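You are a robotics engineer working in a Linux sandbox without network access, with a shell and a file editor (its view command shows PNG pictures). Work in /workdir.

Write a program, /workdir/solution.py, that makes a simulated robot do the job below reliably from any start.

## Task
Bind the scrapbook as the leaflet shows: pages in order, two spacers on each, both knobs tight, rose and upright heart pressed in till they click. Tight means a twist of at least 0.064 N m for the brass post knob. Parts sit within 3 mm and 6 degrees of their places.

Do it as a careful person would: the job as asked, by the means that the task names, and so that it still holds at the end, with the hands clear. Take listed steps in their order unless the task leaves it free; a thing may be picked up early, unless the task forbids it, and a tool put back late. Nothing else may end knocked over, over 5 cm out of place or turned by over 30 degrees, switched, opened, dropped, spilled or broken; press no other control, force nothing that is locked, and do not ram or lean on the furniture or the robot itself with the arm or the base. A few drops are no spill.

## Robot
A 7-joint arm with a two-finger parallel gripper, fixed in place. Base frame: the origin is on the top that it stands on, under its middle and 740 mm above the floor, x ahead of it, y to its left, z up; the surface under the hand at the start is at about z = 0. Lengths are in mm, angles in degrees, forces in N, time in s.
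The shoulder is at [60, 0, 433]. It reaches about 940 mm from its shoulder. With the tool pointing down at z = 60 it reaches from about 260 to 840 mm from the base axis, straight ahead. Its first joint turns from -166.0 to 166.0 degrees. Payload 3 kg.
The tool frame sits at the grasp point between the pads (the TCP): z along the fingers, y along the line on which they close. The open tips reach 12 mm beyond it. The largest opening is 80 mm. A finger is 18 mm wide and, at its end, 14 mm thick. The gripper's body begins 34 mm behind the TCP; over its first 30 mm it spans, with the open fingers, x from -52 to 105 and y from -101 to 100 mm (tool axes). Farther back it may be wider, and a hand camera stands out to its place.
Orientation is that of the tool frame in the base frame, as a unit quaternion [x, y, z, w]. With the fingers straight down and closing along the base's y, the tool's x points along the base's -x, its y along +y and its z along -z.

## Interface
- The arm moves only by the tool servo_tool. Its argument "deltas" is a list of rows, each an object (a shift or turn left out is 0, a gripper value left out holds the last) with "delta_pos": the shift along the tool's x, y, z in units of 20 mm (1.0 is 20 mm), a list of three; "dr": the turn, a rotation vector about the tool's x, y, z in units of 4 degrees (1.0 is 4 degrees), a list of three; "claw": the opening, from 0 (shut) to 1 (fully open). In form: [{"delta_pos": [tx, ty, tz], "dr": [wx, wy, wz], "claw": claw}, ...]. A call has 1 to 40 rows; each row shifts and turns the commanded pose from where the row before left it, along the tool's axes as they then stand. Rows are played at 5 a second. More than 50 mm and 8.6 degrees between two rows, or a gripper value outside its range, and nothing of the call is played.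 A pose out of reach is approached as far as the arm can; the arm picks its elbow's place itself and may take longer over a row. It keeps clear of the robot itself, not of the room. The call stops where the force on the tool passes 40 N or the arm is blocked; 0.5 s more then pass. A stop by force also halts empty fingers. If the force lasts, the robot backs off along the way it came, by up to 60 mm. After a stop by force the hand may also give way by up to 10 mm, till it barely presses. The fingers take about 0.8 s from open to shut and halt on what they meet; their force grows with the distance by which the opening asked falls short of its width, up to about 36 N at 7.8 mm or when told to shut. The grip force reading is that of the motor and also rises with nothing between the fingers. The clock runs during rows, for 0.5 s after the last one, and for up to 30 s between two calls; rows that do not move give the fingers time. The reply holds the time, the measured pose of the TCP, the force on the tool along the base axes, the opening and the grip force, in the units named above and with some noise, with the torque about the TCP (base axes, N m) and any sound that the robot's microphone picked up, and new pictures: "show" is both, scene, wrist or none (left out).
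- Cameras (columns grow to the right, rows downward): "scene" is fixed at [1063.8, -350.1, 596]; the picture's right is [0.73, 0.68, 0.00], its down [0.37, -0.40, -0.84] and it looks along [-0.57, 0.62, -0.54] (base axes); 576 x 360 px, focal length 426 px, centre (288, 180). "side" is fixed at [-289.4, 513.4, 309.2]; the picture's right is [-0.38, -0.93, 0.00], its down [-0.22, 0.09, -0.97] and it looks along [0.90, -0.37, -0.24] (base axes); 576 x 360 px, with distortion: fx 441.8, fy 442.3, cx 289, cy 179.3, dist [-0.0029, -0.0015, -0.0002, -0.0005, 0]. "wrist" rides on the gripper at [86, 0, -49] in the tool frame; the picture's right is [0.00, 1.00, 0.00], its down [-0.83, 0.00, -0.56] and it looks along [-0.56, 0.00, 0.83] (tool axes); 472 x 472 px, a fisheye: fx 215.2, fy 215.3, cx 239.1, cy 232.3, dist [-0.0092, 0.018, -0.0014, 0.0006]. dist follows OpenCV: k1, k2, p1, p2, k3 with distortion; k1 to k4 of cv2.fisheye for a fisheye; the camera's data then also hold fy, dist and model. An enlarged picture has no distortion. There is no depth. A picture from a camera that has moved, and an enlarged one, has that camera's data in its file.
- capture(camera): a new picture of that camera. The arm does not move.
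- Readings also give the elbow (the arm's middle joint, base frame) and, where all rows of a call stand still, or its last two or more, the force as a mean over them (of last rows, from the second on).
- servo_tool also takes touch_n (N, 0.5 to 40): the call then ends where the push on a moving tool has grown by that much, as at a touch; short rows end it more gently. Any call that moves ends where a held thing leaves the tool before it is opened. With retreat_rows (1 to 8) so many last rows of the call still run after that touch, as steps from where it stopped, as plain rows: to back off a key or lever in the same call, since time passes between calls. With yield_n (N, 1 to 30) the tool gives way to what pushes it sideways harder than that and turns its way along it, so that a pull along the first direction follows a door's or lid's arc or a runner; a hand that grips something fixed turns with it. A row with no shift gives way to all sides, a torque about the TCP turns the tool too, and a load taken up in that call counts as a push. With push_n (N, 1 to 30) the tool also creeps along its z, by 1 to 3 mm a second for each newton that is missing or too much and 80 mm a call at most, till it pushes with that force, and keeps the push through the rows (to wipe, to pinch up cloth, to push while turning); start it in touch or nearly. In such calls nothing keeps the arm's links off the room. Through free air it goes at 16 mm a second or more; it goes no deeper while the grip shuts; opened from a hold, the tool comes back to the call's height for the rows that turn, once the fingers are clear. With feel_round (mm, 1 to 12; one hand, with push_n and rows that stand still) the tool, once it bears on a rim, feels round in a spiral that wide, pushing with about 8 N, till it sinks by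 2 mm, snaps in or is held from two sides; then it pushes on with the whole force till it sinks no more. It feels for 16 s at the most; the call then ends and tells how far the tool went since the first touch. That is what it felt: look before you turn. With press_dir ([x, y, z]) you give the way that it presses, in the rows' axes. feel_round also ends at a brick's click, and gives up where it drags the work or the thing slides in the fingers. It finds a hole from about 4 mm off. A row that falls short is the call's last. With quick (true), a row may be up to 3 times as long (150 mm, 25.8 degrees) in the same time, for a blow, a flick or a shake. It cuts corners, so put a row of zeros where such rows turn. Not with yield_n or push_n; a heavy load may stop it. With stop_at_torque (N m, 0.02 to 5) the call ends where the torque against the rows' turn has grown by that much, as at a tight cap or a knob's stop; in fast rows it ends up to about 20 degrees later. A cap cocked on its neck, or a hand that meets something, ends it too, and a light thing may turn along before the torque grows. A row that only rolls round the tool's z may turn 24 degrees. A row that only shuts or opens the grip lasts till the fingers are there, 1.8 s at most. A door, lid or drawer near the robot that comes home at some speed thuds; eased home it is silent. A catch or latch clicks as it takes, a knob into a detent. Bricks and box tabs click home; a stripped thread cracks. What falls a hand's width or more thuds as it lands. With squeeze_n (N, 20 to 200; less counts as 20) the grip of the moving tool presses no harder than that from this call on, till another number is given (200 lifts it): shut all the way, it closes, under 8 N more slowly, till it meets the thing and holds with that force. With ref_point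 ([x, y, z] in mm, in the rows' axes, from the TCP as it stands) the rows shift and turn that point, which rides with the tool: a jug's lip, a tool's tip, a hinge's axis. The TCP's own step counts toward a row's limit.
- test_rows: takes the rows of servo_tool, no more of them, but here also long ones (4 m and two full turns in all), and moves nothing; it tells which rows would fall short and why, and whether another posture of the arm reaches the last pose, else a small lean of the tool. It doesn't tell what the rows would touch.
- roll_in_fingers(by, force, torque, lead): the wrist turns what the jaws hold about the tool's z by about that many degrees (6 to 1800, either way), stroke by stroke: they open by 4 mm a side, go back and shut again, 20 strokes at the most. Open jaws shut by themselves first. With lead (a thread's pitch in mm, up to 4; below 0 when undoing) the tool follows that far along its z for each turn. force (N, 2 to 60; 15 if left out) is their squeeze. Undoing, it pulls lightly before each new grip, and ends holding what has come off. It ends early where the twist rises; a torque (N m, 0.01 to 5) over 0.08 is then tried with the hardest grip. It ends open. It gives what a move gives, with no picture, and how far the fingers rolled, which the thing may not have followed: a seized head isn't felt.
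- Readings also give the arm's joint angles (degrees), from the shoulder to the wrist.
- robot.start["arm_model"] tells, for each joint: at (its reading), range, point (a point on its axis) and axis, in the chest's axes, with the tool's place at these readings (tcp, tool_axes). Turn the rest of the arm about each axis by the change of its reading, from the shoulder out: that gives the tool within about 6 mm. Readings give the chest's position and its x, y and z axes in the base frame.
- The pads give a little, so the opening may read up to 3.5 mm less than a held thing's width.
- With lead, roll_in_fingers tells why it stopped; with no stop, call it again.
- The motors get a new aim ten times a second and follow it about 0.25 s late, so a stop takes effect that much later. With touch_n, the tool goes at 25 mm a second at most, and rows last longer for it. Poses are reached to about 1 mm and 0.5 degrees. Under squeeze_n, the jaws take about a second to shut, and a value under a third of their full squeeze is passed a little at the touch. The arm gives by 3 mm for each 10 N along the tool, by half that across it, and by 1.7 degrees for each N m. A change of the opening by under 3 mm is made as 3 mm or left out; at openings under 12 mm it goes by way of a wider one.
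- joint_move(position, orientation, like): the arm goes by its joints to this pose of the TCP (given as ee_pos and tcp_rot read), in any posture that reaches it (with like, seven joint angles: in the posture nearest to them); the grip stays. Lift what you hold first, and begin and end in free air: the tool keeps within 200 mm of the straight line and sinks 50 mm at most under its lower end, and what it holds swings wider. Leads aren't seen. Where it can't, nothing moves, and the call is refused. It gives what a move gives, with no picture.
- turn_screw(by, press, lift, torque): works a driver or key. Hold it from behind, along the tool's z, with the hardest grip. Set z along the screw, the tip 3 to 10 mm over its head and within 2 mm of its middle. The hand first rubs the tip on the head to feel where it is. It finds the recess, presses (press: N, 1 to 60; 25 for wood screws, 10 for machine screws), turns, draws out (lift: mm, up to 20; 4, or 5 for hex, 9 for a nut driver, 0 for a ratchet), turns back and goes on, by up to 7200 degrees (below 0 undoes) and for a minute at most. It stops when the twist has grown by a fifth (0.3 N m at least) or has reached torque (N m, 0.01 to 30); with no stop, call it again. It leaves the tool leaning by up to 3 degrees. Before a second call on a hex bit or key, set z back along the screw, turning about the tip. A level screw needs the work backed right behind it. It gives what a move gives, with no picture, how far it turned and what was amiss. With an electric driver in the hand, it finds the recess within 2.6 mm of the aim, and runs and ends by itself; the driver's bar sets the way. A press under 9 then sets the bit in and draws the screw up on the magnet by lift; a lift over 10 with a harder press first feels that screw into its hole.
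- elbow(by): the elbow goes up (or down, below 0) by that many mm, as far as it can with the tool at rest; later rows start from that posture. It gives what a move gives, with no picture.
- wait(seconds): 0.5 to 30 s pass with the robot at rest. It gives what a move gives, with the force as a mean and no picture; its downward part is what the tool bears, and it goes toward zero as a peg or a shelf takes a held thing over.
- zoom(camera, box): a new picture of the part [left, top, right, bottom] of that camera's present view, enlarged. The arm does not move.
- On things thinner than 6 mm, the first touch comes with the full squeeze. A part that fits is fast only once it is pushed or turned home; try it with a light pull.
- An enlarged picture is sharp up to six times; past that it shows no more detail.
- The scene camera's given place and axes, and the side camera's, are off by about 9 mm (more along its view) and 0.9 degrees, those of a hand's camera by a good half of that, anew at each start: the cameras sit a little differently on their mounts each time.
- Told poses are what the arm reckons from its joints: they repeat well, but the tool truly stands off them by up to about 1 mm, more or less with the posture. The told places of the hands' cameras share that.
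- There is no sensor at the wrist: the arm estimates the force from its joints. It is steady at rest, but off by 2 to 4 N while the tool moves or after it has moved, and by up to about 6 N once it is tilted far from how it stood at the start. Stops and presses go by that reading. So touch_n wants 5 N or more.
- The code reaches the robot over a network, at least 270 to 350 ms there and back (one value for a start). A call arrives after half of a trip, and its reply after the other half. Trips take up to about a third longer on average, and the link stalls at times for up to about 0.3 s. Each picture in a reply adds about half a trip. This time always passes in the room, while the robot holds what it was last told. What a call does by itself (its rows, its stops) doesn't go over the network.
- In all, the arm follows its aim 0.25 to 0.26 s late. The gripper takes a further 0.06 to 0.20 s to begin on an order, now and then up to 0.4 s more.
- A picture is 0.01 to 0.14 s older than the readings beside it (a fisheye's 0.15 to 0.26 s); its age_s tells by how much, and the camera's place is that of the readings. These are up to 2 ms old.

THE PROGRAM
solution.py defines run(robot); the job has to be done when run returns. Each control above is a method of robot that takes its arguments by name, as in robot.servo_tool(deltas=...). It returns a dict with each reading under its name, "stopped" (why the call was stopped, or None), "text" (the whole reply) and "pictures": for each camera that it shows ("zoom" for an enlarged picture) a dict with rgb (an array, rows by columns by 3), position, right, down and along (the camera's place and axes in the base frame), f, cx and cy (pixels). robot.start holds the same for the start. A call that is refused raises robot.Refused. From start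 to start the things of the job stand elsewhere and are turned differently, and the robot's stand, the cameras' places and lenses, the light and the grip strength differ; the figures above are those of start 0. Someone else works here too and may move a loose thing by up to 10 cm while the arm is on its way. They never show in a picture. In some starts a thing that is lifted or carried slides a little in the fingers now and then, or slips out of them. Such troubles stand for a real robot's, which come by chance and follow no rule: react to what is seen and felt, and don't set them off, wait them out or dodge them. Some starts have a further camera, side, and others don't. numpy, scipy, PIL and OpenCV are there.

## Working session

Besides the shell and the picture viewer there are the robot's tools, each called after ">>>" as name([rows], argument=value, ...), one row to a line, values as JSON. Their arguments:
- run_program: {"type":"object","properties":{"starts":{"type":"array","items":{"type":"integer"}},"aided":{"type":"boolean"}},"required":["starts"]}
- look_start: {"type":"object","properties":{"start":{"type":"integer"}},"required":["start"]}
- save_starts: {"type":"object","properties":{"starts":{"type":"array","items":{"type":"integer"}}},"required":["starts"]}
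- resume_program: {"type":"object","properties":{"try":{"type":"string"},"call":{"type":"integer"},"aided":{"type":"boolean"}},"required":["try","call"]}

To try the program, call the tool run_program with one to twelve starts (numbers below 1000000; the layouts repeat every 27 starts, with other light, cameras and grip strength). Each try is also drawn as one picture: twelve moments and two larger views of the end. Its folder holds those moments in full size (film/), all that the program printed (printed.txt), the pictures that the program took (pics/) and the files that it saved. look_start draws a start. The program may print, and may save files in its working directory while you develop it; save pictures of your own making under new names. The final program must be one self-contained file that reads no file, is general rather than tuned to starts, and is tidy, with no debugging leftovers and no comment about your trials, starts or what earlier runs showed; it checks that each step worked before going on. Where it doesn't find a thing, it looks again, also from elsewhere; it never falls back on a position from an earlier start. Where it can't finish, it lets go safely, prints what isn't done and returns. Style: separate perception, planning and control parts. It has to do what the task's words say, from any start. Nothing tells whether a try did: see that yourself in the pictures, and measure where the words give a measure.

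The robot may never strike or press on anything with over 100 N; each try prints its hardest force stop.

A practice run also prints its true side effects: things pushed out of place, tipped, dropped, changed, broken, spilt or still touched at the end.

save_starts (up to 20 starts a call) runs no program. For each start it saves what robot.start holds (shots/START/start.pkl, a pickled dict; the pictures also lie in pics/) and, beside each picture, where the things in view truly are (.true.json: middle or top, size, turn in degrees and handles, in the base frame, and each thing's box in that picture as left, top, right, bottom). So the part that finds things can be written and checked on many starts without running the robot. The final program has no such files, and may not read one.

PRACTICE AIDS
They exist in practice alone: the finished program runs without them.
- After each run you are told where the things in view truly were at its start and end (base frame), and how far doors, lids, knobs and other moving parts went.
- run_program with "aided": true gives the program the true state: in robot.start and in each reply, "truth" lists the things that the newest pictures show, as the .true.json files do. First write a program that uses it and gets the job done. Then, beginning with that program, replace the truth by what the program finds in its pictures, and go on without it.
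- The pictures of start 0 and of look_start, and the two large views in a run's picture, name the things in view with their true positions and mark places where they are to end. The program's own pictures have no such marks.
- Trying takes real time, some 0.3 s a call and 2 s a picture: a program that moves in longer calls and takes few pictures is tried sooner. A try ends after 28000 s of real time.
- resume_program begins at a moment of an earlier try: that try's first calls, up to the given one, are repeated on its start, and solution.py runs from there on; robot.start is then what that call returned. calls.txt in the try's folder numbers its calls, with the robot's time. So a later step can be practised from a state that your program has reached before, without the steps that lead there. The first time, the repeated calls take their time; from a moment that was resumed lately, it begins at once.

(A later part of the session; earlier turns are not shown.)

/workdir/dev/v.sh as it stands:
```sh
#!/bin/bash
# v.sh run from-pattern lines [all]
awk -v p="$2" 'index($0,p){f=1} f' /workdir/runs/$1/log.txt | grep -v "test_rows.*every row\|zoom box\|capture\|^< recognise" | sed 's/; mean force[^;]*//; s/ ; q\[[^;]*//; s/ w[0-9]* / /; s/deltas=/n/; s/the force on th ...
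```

```bash
cd /workdir && cat runs/015_start0/printed.txt | cut -c1-200 | tail -20; grep -n "TQ\|roll_in" runs/015_start0/log.txt | cut -c1-420; W=170 dev/v.sh 015_start0 "======== rose" 200 | tail -32
```

```text
rose: the rose is not seen in its place
rose: a place is out of reach
rose: a place is out of reach
rose: a place is out of reach
rose: the rose is not seen in its place
rose: the rose is not seen in its place
rose: a rose is not where it was
951:  #493 w1346 roll_in_fingers by=200 force=15 torque=0.1 lead=1.0 t2056.7 ; [422.0, 166.6, 81.7] ; F[0.5, 0.0, -0.9] ; mean force: [0.52, -0.03, -0.93] ; w33.5 ; q[-10.4, 33.1, 22.1, 143.9, -70.0, 12.8, -11.4] ; fingers rolled: 1.0 ; strokes: 2 ; stopped: the twist at the wrist rose to the torque asked for
952:TQ 0.1 4] ; width: 33.5 ; grasp_force: 0.1 ; joint angles: [-10.4, 33.1, 22.1, 143.9, -70.0, 12.8, -11.4] ; elbow: [298.1, -11.9, 655.8] ; chest position: [0.2, -0.0, 433.0] ; chest axes: [[1.0, 0.0, 0.0], [0.0, 1.0, 0.0], [0.0, 0.0, 1.0]] ; fingers rolled: 1.0 ; strokes: 2 ; stopped: the twist at the wrist rose to the torque asked for
953:  #494 w1378 roll_in_fingers by=200 force=15 torque=0.15 lead=1.0 t2070.2 ; [421.8, 166.9, 81.5] ; F[1.7, -1.8, 0.0] ; mean force: [1.79, -1.85, 0.01] ; w34.0 ; q[-5.5, 32.0, 17.9, 144.6, -65.1, 10.4, 12.6] ; fingers rolled: 22.0 ; strokes: 2 ; stopped: the twist at the wrist rose to the torque asked for
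954:TQ 0.15 0.15] ; width: 34.0 ; grasp_force: 0.1 ; joint angles: [-5.5, 32.0, 17.9, 144.6, -65.1, 10.4, 12.6] ; elbow: [295.0, 3.0, 659.1] ; chest position: [0.2, -0.0, 433.0] ; chest axes: [[1.0, 0.0, 0.0], [0.0, 1.0, 0.0], [0.0, 0.0, 1.0]] ; fingers rolled: 22.0 ; strokes: 2 ; stopped: the twist at the wrist rose to the torque asked for
955:  #495 w1410 roll_in_fingers by=200 force=15 torque=0.2 lead=1.0 t2084.2 ; [421.2, 166.5, 81.4] ; F[0.9, 0.6, -0.3] ; mean force: [0.93, 0.52, -0.3] ; w32.7 ; q[2.2, 30.6, 11.3, 145.9, -56.6, 6.8, 41.7] ; fingers rolled: 29.0 ; strokes: 2 ; stopped: the twist at the wrist rose to the torque asked for
956:TQ 0.2 -0.19] ; width: 32.7 ; grasp_force: 0.0 ; joint angles: [2.2, 30.6, 11.3, 145.9, -56.6, 6.8, 41.7] ; elbow: [289.9, 25.0, 664.0] ; chest position: [0.2, -0.0, 433.0] ; chest axes: [[1.0, 0.0, 0.0], [0.0, 1.0, 0.0], [0.0, 0.0, 1.0]] ; fingers rolled: 29.0 ; strokes: 2 ; stopped: the twist at the wrist rose to the torque asked for
957:  #496 w1479 roll_in_fingers by=200 force=15 torque=0.3 lead=1.0 t2104.7 ; [420.8, 166.9, 81.4] ; F[1.0, -0.8, -0.7] ; mean force: [0.99, -0.72, -0.71] ; w33.5 ; q[20.2, 28.7, 0.6, 150.4, -18.9, 0.8, 32.9] ; fingers rolled: 200.0 ; strokes: 3
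958:TQ 0.3 .7] ; mean force: [0.99, -0.72, -0.71] ; torque: [0.01, 0.36, -0.12] ; width: 33.5 ; grasp_force: 0.0 ; joint angles: [20.2, 28.7, 0.6, 150.4, -18.9, 0.8, 32.9] ; elbow: [270.1, 77.9, 671.1] ; chest position: [0.2, -0.0, 433.0] ; chest axes: [[1.0, 0.0, 0.0], [0.0, 1.0, 0.0], [0.0, 0.0, 1.0]] ; fingers rolled: 200.0 ; strokes: 3
959:  #497 w1547 roll_in_fingers by=200 force=15 torque=0.45 lead=1.0 t2123.9 ; [421.0, 166.6, 81.6] ; F[0.7, -0.4, -1.1] ; mean force: [0.45, -0.02, -1.08] ; w34.0 ; q[23.9, 28.4, 0.1, 150.9, -3.6, 0.8, 40.8] ; fingers rolled: 200.0 ; strokes: 3
960:TQ 0.45 -1.1] ; mean force: [0.45, -0.02, -1.08] ; torque: [0.09, 0.22, 0.04] ; width: 34.0 ; grasp_force: 0.1 ; joint angles: [23.9, 28.4, 0.1, 150.9, -3.6, 0.8, 40.8] ; elbow: [264.1, 90.0, 672.1] ; chest position: [0.2, -0.0, 433.0] ; chest axes: [[1.0, 0.0, 0.0], [0.0, 1.0, 0.0], [0.0, 0.0, 1.0]] ; fingers rolled: 200.0 ; strokes: 3
< is_there True rose [485.6, 183.5, 79.4] t44.7 y132.1 [0.63, 0.42] 
< spot_by_parallax [[494.0, 198.0, 77.0], [486.0, 179.0, 77.0], [476.0, 198.0, 77.0]] 
< is_there True rose [482.5, 184.6, 76.2] t0.0 y-76.9 [0.8, 0.63] 
< is_there True rose [482.5, 184.6, 76.3] t0.1 y-76.9 [0.8, 0.63] 
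< is_there True rose [482.5, 184.6, 76.2] t0.1 y-76.9 [0.8, 0.63] 
< find_on_seat [0.5, 0.0, 2.7] t2.9 y-72.5 0.42 
< sight_cover [1.0, 0.5, 53.5] t0.0 y0.0 0.55 
!! rose: a rose is not where it was
> recover 
> survey 
< take_stock leaflet [54.2, 224.2, -10.9] t0.2 y0.0 spacer [588, 396, 6] 1.3; spacer [507, 396, 6] 1.2 (2.3s)
< spot_by_parallax [[519.0, 202.0, 69.0], [529.0, 190.0, 69.0], [529.0, 240.0, 69.0], [450.0, 178.0, 69.0]] 
< is_there True rose [482.9, 181.6, 82.5] t62.5 y70.4 [0.57, 0.43] 
< is_there True rose [483.3, 184.8, 84.6] t48.3 y-124.8 [0.87, 0.35] 
< spot_by_parallax [[493.0, 198.0, 77.0], [485.0, 179.0, 77.0], [477.0, 199.0, 77.0]] 
< is_there True rose [482.4, 184.2, 76.2] t0.1 y-77.4 [0.81, 0.6] 
< is_there True rose [482.4, 184.2, 76.3] t0.1 y-77.4 [0.82, 0.6] 
< is_there True rose [482.4, 184.2, 76.3] t0.1 y-77.4 [0.81, 0.6] 
< find_on_seat [-0.3, 0.2, 1.0] t3.3 y-76.5 0.64 
< is_there True rose [482.4, 184.1, 77.6] t3.3 y-76.5 [0.49, 0.79] 
> straddle 
  #493 roll_in_fingers by=200 force=15 torque=0.1 lead=1.0 t2056.7 ; [422.0, 166.6, 81.7] ; F[0.5, 0.0, -0.9] ; w33.5; fingers rolled: 1.0 ; strokes: 2 ; stopped: the twi
TQ 0.1 4] ; width: 33.5 ; grasp_force: 0.1 ; joint angles: [-10.4, 33.1, 22.1, 143.9, -70.0, 12.8, -11.4] ; elbow: [298.1, -11.9, 655.8] ; chest position: [0.2, -0.0, 433
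  #494 roll_in_fingers by=200 force=15 torque=0.15 lead=1.0 t2070.2 ; [421.8, 166.9, 81.5] ; F[1.7, -1.8, 0.0] ; w34.0; fingers rolled: 22.0 ; strokes: 2 ; stopped: the t
TQ 0.15 0.15] ; width: 34.0 ; grasp_force: 0.1 ; joint angles: [-5.5, 32.0, 17.9, 144.6, -65.1, 10.4, 12.6] ; elbow: [295.0, 3.0, 659.1] ; chest position: [0.2, -0.0, 433
  #495 roll_in_fingers by=200 force=15 torque=0.2 lead=1.0 t2084.2 ; [421.2, 166.5, 81.4] ; F[0.9, 0.6, -0.3] ; w32.7; fingers rolled: 29.0 ; strokes: 2 ; stopped: the tw
TQ 0.2 -0.19] ; width: 32.7 ; grasp_force: 0.0 ; joint angles: [2.2, 30.6, 11.3, 145.9, -56.6, 6.8, 41.7] ; elbow: [289.9, 25.0, 664.0] ; chest position: [0.2, -0.0, 433.
  #496 roll_in_fingers by=200 force=15 torque=0.3 lead=1.0 t2104.7 ; [420.8, 166.9, 81.4] ; F[1.0, -0.8, -0.7] ; w33.5; fingers rolled: 200.0 ; strokes: 3
TQ 0.3 .7] ; torque: [0.01, 0.36, -0.12] ; width: 33.5 ; grasp_force: 0.0 ; joint angles: [20.2, 28.7, 0.6, 150.4, -18.9, 0.8, 32.9] ; elbow: [270.1, 77.9, 671.1] ; chest
  #497 roll_in_fingers by=200 force=15 torque=0.45 lead=1.0 t2123.9 ; [421.0, 166.6, 81.6] ; F[0.7, -0.4, -1.1] ; w34.0; fingers rolled: 200.0 ; strokes: 3
TQ 0.45 -1.1] ; torque: [0.09, 0.22, 0.04] ; width: 34.0 ; grasp_force: 0.1 ; joint angles: [23.9, 28.4, 0.1, 150.9, -3.6, 0.8, 40.8] ; elbow: [264.1, 90.0, 672.1] ; ches
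END
```

```bash
cd /workdir && cat src/b_kit.py src/d_fit.py
```

```text
# ======================================================================================
# Measures of the hand and of the kit
# ======================================================================================

def box(x0, x1, y0, y1, z0, z1):
    return np.array([x0, y0, z0], float), np.array([x1, y1, z1], float)


SHOULDER = np.array([60.0, 0.0, 433.0])
CAMERA_ON_HAND = pose(spin(UP, 90) @ spin(X, -34.2), (86, 0, -49))
FIELD_COSINE = np.cos(np.radians(63))
FULL_OPENING, TIP = 80.0, 12.0
BODY_BOXES = [box(-22, 22, -101, 101, -60, -34), box(-32, 32, -104, 104, -104, -60),
              box(-53, -30, -35, 35, -95, -43), box(74, 110, -14, 14, -90, -45),
              box(30, 80, -7, 7, -100, -65), box(-45, 45, -95, 95, -150, -100)]


def finger_boxes(narrow, wide):
    """The room that both fingers take up between two openings, in the tool's axes."""
    boxes = []
    for half, thick, back, front in ((9, 14, -9, TIP), (10, 27, -34, -7)):
        boxes += [box(-half, half, narrow / 2, wide / 2 + thick, back, front),
                  box(-half, half, -wide / 2 - thick, -narrow / 2, back, front)]
    return boxes


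# How the tones (light, yellow, red) drop from the inside of an edge to its outside.
ANY, LIGHTER, GOLDEN = np.zeros(3), np.array([1.0, 0, 0]), np.array([0, 1.8, 0.7])


def edges(corners, step, cue=ANY, closed=True, foot=False):
    """Rows of point, direction, surface normal and cue along a counter-clockwise polygon.

    The polygon lies on a top face, or at the foot of a wall.
    """
    points, ways = along(corners, step, closed)
    normals = np.cross(ways, UP) if foot else np.tile(UP, (len(points), 1))
    return np.c_[points, ways, normals, np.tile(cue, (len(points), 1))]


def turned(rows, matrix):
    """Edge rows moved by a pose."""
    axes = matrix[:3, :3].T
    return np.c_[apply(matrix, rows[:, :3]), rows[:, 3:6] @ axes, rows[:, 6:9] @ axes, rows[:, 9:]]


class Shape:
    """What a thing looks like: edges on its faces, and the outlines of convex bodies.

    A stretch of outline longer than the gap only bridges a hollow, and is no edge.
    """

    def __init__(self, marks=(), bodies=(), cue=ANY, step=1.2, gap=np.inf):
        self.marks = np.vstack([np.zeros((0, 12)), *marks])
        self.bodies, self.cue, self.step, self.gap = bodies, cue, step, gap

    def edges_seen_from(self, eye):
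        facing = np.sum(unit(eye - self.marks[:, :3]) * self.marks[:, 6:9], axis=1) > 0.12
        rows = [self.marks[facing]]
        for body in self.bodies:
            local = (body - eye) @ turn_between(UP, unit(eye - body.mean(0)))
            flat = (local[:, :2] / local[:, 2:] * local[:, 2].mean()).astype(np.float32)
            first = cv2.convexHull(flat, clockwise=False, returnPoints=False)[:, 0]
            second = np.roll(first, -1)
            spans = np.linalg.norm(flat[second] - flat[first], axis=1)
            spots = np.arange(self.step / 2, spans.sum(), self.step)
            side = np.minimum(np.searchsorted(spans.cumsum(), spots), len(spans) - 1)
            ways = body[second[side]] - body[first[side]]
            points = body[second[side]] - ways * ((spans.cumsum()[side] - spots) / spans[side])[:, None]
            outline = np.c_[points, unit(ways), 0 * ways, np.tile(self.cue, (len(ways), 1))]
            rows.append(outline[spans[side] < self.gap])
        return np.vstack(rows)


def lathe(*profile, at=(0.0, 0.0)):
    """Points of a round body, from pairs of radius and height."""
    return np.vstack([ring(radius, z, at=at) for radius, z in profile])


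FLIPPED = pose(spin(Y, 180))

# The book's frame lies on the mat midway between the posts; x runs to the tabs, y to the leaflet.
# A sheet's frame lies likewise on its underside, midway between its holes.
MAT_TOP, POST_TOP, POST_Y = 11.0, 66.0, 28.0
POST_SIDES = (('upper', POST_Y), ('lower', -POST_Y))
PAGE_THICK, COVER_THICK, BLOCK_THICK, SPACER_THICK, KNOB_HALF = 2.4, 4.0, 8.0, 8.0, 8.0
SOCKET_TOP = 2 * (COVER_THICK + BLOCK_THICK) + 4 * (PAGE_THICK + SPACER_THICK)
BLOCK = (37, 83, -33, 33)
CARD = (42.35, 77.65, -27.6, 27.6)
PAGE = (-11.9, 107.9, -44.8, 44.8)
COVER = (-14.9, 110.9, -47.9, 47.9)
JIG = (-23.7, 119.7, -56.7, 56.7)
SPINE_X = 16.0
SOCKETS = {'heart': (60.0, 21.1), 'rose': (60.0, -12.0)}


def block_edges(thick):
    top = thick + BLOCK_THICK
    return [edges(rectangle(*CARD, top), 4, LIGHTER), edges(rectangle(*BLOCK, top), 4),
            edges(rectangle(*BLOCK, thick), 4, foot=True)]


def sheet_edges(outline, thick):
    holes = [edges(ring(3.35, thick, at=(0, y)), 2, -LIGHTER) for y in (-POST_Y, POST_Y)]
    return [*block_edges(thick), *holes, edges(rectangle(*outline, thick), 4),
            edges(rectangle(*outline, 0), 6, foot=True)]


def spine_edge(z):
    return edges([[SPINE_X, -44, z], [SPINE_X, 44, z]], 3, closed=False)


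POSTS = [lathe((2.85, 13), (2.85, POST_TOP - 1), (2, POST_TOP), at=(0, y)) for y in (-POST_Y, POST_Y)]
BOOK_SHAPE = Shape([*block_edges(COVER_THICK), spine_edge(COVER_THICK), edges(rectangle(*JIG, 6.2), 4),
                    edges(rectangle(-15.9, 111.9, -48.9, 48.9, 6), 4, -LIGHTER)], POSTS, GOLDEN, 2.5)
PAGE_SHAPE = Shape([*sheet_edges(PAGE, PAGE_THICK), spine_edge(PAGE_THICK)])
COVER_SHAPE = Shape(sheet_edges(COVER, COVER_THICK) + [
    edges(ring(radius, COVER_THICK + BLOCK_THICK, at=at), 2, cue)
    for at in SOCKETS.values() for radius, cue in ((2.2, -LIGHTER), (3.6, GOLDEN))])

# Spacer and knob have their frame in their middle; heart and rose have it where the pin begins.
SPACER_BODY = lathe((7.5, -4), (8, -3.5), (8, 3.5), (7.5, 4))
SPACER_FACE = np.vstack([edges(ring(7.55, 4), 1.5), edges(ring(4.3, 4), 1.5),
                         edges(ring(3.5, 3.3), 1.5)])
SPACER_SHAPE = Shape([SPACER_FACE, turned(SPACER_FACE, FLIPPED)], [SPACER_BODY])
KNOB_BODY = lathe((10.4, -6.5), (10.8, 2.7), (10.05, 6), (5, 7.1))
KNOB_BOSS = lathe((8, -KNOB_HALF), (8, 0))
KNOB_SHAPE = Shape([edges(ring(10.05, 6), 2), edges(ring(10.8, 2.7), 2, foot=True),
                    turned(np.vstack([edges(ring(10.4, 6.5), 2), edges(ring(3, 8), 1.5)]), FLIPPED)],
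                   [KNOB_BODY], GOLDEN)
HEART_HALF = np.array([[0, -11.25], [2, -10.05], [4, -8.65], [6, -7.05], [7.9, -5.15], [9.9, -2.65],
                       [11.2, -0.25], [11.8, 1.35], [12, 2.95], [11.6, 5.15], [10.4, 7.15],
                       [8.6, 8.45], [6.1, 9.05], [4, 8.65], [2, 7.35], [0, 5.15]])
HEART_RIM = np.c_[np.vstack([HEART_HALF, HEART_HALF[-2:0:-1] * [-1, 1]]), np.zeros(30)]
HEART_BODY = np.vstack([HEART_RIM, HEART_RIM + 7.7 * UP])
HEART_SHAPE = Shape([edges(HEART_RIM + 7.7 * UP, 1.5), turned(edges(HEART_RIM, 1.5), FLIPPED)],
                    [HEART_BODY], GOLDEN, gap=9)
PIN = lathe((1.1, -7.6), (2, -6.5), (2, 0))
STAND_BODY = lathe((8, 0), (6, 13))
STANDS = [pose(at=(176, y, 0)) for y in (80, 145)]
ROSE_BODY = lathe((16.5, 0), (16.5, 11), (6, 15))
PETAL_TIPS = np.array([
    [-14.1, -6.3, 10.7], [-14, -9.6, 1.6], [-13.1, -9.3, 10.9], [-9.8, -9.8, 11.5],
    [-4.5, -14.6, 3.8], [0.5, -15.8, 2.4], [1.7, -15.5, 1], [9.7, -13.1, 6.4], [14.1, -13, 2.6],
    [16.4, -11.5, 1.5], [17.3, -8.4, 1.8], [15.6, 3.5, 11.2], [17.6, 5.5, 10.5], [17.1, 6, 2.3],
    [17.6, 6.5, 10.2], [2.6, 15.5, 7.6], [2.9, 18, 0.6], [0.6, 18.5, 1.1], [-1, 18, 2.5],
    [-1.2, 7.5, 12.9], [-12.8, 11.3, 6.7], [-13.3, 11.1, 1.4], [-16.5, 6.3, 0.2], [-16.6, 3, 1.1]])
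MAT = (-291.5, 387.5, -84.5, 185.5)

# The leaflet's frame lies on the table, in the middle of the line where its face would meet it.
LEAFLET_LEAN = pose(spin(X, 60))
LEAFLET_FACE = apply(LEAFLET_LEAN, rectangle(-210, 210, 4, 301, 0))
LEAFLET_SHAPE = Shape([turned(edges([[-210, 150, 0], [-210, 4, 0], [210, 4, 0], [210, 150, 0]], 6,
                                    closed=False), LEAFLET_LEAN)])
ROBOT_STAND = np.vstack([rectangle(-250, 150, -131, 220, z) for z in (0, 101)])

# Colours, to draw what a thing looks like from above.
BROWN, TEAL, WOOD, TAN = (150, 125, 108), (150, 172, 160), (235, 190, 150), (215, 182, 145)
BEIGE, CREAM, WHITE, PRINT = (240, 222, 195), (235, 220, 195), (250, 244, 230), (220, 120, 135)
CARD_PATCHES = [(rectangle(*CARD, 0), WHITE), (ring(8, 0, at=(60, 1)), PRINT)]
AROUND_JIG = rectangle(-40, 136, -72, 68, 0)
BOOK_PATCHES = [(rectangle(-120, 220, -130, 190, 0), TEAL), (rectangle(-120, 220, *MAT[2:], 0), BROWN),
                (rectangle(*JIG, 0), WOOD), (rectangle(*COVER, 0), TAN),
                (rectangle(COVER[0], SPINE_X, *COVER[2:], 0), BEIGE), *CARD_PATCHES]


@dataclass(eq=False)
class Kind:
    """A kind of part: how it looks, how much room it takes, how it may lie and how it is held."""

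    name: str
    shape: Shape
    solids: list  # convex bodies; the fingers take the first
    middle: np.ndarray
    depths: tuple  # how far beyond the TCP its middle may sit in the fingers, best first
    headings: tuple = (0,)  # of the hand on the part; a round part needs only one
    rests: tuple = ((0, 0),)  # how it rests by itself, as tilt and direction; the usual way first
    leans: tuple = ()  # how else it may be found, propped on something
    cue: str = ''  # which tone gives a small part away
    patches: list = None  # how a sheet looks from above
    squeeze: float = 200

    def __post_init__(self):
        self.middle = np.array(self.middle, float)
        self.points = np.vstack(self.solids)
        self.radius = np.linalg.norm(self.points - self.middle, axis=1).max()
        self.round, self.sheet = len(self.headings) == 1, self.patches is not None


def slab(outline, bottom, top):
    return np.vstack([rectangle(*outline, bottom), rectangle(*outline, top)])


BEYOND_BOARD = slab((555, 700, -120, 200), -MAT_TOP, 40)  # other people's things lie there


def sheet(name, shape, outlines, thick, patches):
    solids = [slab(BLOCK, thick, thick + BLOCK_THICK)] + [slab(one, 0, thick) for one in outlines]
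    return Kind(name, shape, solids, (60, 0, thick + BLOCK_THICK / 2), (9.2, 10.5, 12),
                (0, 180, 90, 270), patches=patches)


def page(colour_name, colour, tab_y):
    tab = (PAGE[1], 120, tab_y - 10, tab_y + 10)
    return sheet(colour_name + ' page', PAGE_SHAPE, [PAGE, tab], PAGE_THICK,
                 [(rectangle(*PAGE, 0), colour), (rectangle(*tab, 0), colour),
                  (rectangle(PAGE[0], SPINE_X, *PAGE[2:], 0), BEIGE), *CARD_PATCHES])


PAGES = [page('pink', (235, 140, 160), -33), page('green', (160, 205, 170), -11),
         page('yellow', (250, 218, 120), 11), page('blue', (125, 160, 215), 33)]
FRONT_COVER = sheet('front cover', COVER_SHAPE, [COVER], COVER_THICK,
                    [(rectangle(*COVER, 0), CREAM), (rectangle(*BLOCK, 0), WHITE)])
SHEETS = [*PAGES, FRONT_COVER]
SPACER = Kind('spacer', SPACER_SHAPE, [SPACER_BODY], (0, 0, 0), (9.2, 7.5, 10.5, 12), cue='light',
              rests=((0, 0), (90, 0)), leans=((30, 0), (58, 0)))
KNOB = Kind('knob', KNOB_SHAPE, [KNOB_BODY, KNOB_BOSS], (0, 0, -2), (8, 6, 9.5, 11), cue='yellow',
            rests=((0, 0), (180, 0), (90, 0)), leans=((35, 0), (135, 0)))
HEART = Kind('heart', HEART_SHAPE, [HEART_BODY, PIN], (0, 2, 4), (8.5, 7, 10, 11.5),
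             (90, 270, 0, 180, 45, 135, 225, 315), cue='yellow',
             rests=((41.5, 90), (0, 0), (180, 0), (90, 90)),
             leans=((44, -40), (44, 220), (38, 20), (38, 160), (90, -40), (90, 220)))
ROSE = Kind('rose', Shape([], [PETAL_TIPS]), [ROSE_BODY, PIN], (0, 0, 7), (3, 5), cue='red',
            leans=((30, 0), (30, 120), (30, 240), (150, 0)), squeeze=20)
SMALL_PARTS = [SPACER, KNOB, HEART, ROSE]
CHARMS = [HEART, ROSE]

Step = namedtuple('Step', 'name kind seat')


def leaflet_steps():
    """The leaflet's steps in their order, each with its part's seat in the book's frame."""
    steps, height = [], COVER_THICK + BLOCK_THICK
    for kind in PAGES:
        steps.append(Step(kind.name, kind, pose(at=(0, 0, height))))
        height += PAGE_THICK + SPACER_THICK
        steps += [Step(f'{side} spacer on the {kind.name}', SPACER,
                       pose(at=(0, y, height - SPACER_THICK / 2))) for side, y in POST_SIDES]
    steps.append(Step('front cover', FRONT_COVER, pose(at=(0, 0, height))))
    height += COVER_THICK
    steps += [Step(f'{side} knob', KNOB, pose(at=(0, y, height + KNOB_HALF))) for side, y in POST_SIDES]
    return steps + [Step(kind.name, kind, pose(at=(*SOCKETS[kind.name], height + BLOCK_THICK)))
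                    for kind in CHARMS]


FAINT_EDGE = 0.07


def find_edges(shape, place, view, reach):
    """Searches the picture across each of the shape's edges, up to reach mm to either side.

    Gives the edge points, the direction searched, how far off the edge was found, and how
    distinct it is (0 to 1).
    """
    rows = turned(shape.edges_seen_from(apply(np.linalg.inv(place), view.eye)), place)
    rows = rows[view.sees(rows[:, :3])]
    if not len(rows):
        return np.zeros((0, 8))
    points, cues = rows[:, :3], rows[:, 9:]
    across = unit(np.cross(rows[:, 3:6], view.eye - points))
    pixel = view.pixel_size(place[:3, 3])
    spacing = max(0.6 * pixel, reach / 9)
    count = max(3, int(round(reach / spacing)))
    offsets = np.arange(-count - 3, count + 4) * spacing
    blur = 0.75 * 2 ** max(0, int(round(np.log2(spacing / pixel))))
    profile = view.tones_at(points[:, None] + offsets[:, None] * across[:, None], blur)
    drop = profile[:, :-4] - profile[:, 4:]
    strength = np.where(cues.any(1)[:, None], np.maximum(np.sum(drop * cues[:, None], -1), 0),
                        np.linalg.norm(drop * [1.0, 1.5, 1.5], axis=-1))
    before, here, after = strength[:, :-2], strength[:, 1:-1], strength[:, 2:]
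    offsets = offsets[3:-3]
    distinct = here ** 2 / (here ** 2 + FAINT_EDGE ** 2) * ((here >= before) & (here > after))
    best = np.argmax(distinct * here ** 0.3 * np.exp(-(offsets / offsets[-1]) ** 2), axis=1)
    before, here, after, distinct = (a[np.arange(len(best)), best]
                                     for a in (before, here, after, distinct))
    between = np.clip((after - before) / (2 * (2 * here - before - after) + 1e-9), -0.5, 0.5)
    return np.c_[points, across, offsets[best] + between * spacing, distinct]


def find_petal_tips(shape, place, view, reach):
    """Like find_edges, for the rose: compares how far out its petals reach in every direction."""
    tips = apply(place, shape.bodies[0])
    middle = tips.mean(0)
    axes = turn_between(UP, unit(view.eye - middle))

    def flat(rays):
        local = rays @ axes
        return local[:, :2] / -local[:, 2:] * np.linalg.norm(view.eye - middle)

    ways = ring(1, 0, 48)
    expected = flat(tips - view.eye) @ ways[:, :2].T
    seen = flat(view.rays(view.red_outline)) @ ways[:, :2].T
    seen = seen[(seen - expected.max(0)).max(1) < 3 + 2 * reach]
    offsets = seen.max(0, initial=-99) - expected.max(0)
    outermost = tips[expected.argmax(0)]
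    found = np.c_[outermost, ways @ axes.T, offsets, np.abs(offsets) < 2 * reach]
    return found[view.sees(outermost)]


def moved(place, twist):
    """A pose after a small shift (mm) and a turn (rad) about its own origin."""
    return pose(cv2.Rodrigues(twist[3:])[0] @ place[:3, :3], place[:3, 3] + twist[:3])


def twist_between(a, b):
    return np.r_[b[:3, 3] - a[:3, 3], cv2.Rodrigues(b[:3, :3] @ a[:3, :3].T)[0][:, 0]]


def slopes(found, about):
    """How the edge offsets change with a twist about a point."""
    return np.c_[found[:, 3:6], np.cross(found[:, :3] - about, found[:, 3:6])]


def solve(slope, offsets, weights, scale, stiffness, pull):
    """Robust least squares, with springs that pull the unknowns towards given values."""
    step = np.zeros(slope.shape[1])
    for _ in range(4):
        weight = weights / (1 + ((offsets - slope @ step) / scale) ** 2) / (0.3 + scale) ** 2
        step = np.linalg.solve(slope.T @ (slope * weight[:, None]) + stiffness,
                               slope.T @ (weight * offsets) + stiffness @ pull)
    return step


def springs(shift, turn, axes=np.eye(3)):
    """Stiffness for a pose known to within so many mm and degrees along the given axes."""
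    stiffness = np.zeros((6, 6))
    stiffness[:3, :3] = axes @ np.diag(np.ones(3) / np.square(shift)) @ axes.T
    stiffness[3:, 3:] = axes @ np.diag(np.ones(3) / np.radians(turn) ** 2) @ axes.T
    return stiffness


LOOSE = springs(6, 20)


def evidence(shape, place, view, reach):
    return (find_petal_tips if shape is ROSE.shape else find_edges)(shape, place, view, reach)


def support(shape, place, views, slack=0.4):
    """How many of the shape's edge points the pictures bear out, and how many are in view."""
    hits, count = 0.0, 0
    for view in views:
        near = max(slack, 1.3 * view.pixel_size(place[:3, 3]))
        found = evidence(shape, place, view, 2 * near)
        hits, count = hits + np.sum(found[:, 7] * np.exp(-(found[:, 6] / near) ** 2)), count + len(found)
    return float(hits), count


def agreement(shape, place, views, slack=0.4):
    """The share of the shape's edges that the pictures bear out."""
    hits, count = support(shape, place, views, slack)
    return hits / max(count, 20)


def fit(shape, place, views, reaches, stiffness=LOOSE, anchor=None):
    """Moves a pose till the shape lies on what the views show; springs tie it to the anchor."""
    for reach in reaches if views else ():
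        found = np.vstack([evidence(shape, place, view, reach) for view in views])
        pull = np.zeros(6) if anchor is None else twist_between(place, anchor)
        place = moved(place, solve(slopes(found, place[:3, 3]), found[:, 6], found[:, 7],
                                   reach / 3, stiffness, pull))
    return place


def calibrate(mount, shape, place, views, reaches):
    """Finds the camera's error on its mount together with the pose of a thing that lies level."""
    level = level_pose(place[:3, 3], yaw(place))
    stiffness = np.zeros((12, 12))
    stiffness[:6, :6], stiffness[6:, 6:] = springs((30, 30, 0.1), (0.03, 0.03, 10)), springs(8, 1)
    for reach in reaches:
        rows, slope = [], []
        for view in views:
            found = find_edges(shape, place, view, reach)
            by_camera = -slopes(found, view.eye) @ np.kron(np.eye(2), view.camera[:3, :3])
            rows.append(found)
            slope.append(np.c_[slopes(found, place[:3, 3]), by_camera])
        found = np.vstack(rows)
        pull = np.r_[twist_between(place, level), twist_between(mount.error, np.eye(4))]
        step = solve(np.vstack(slope), found[:, 6], found[:, 7], reach / 3, stiffness, pull)
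        place = moved(place, step[:6])
        mount.error = mount.error @ moved(np.eye(4), step[6:])
    return place
```

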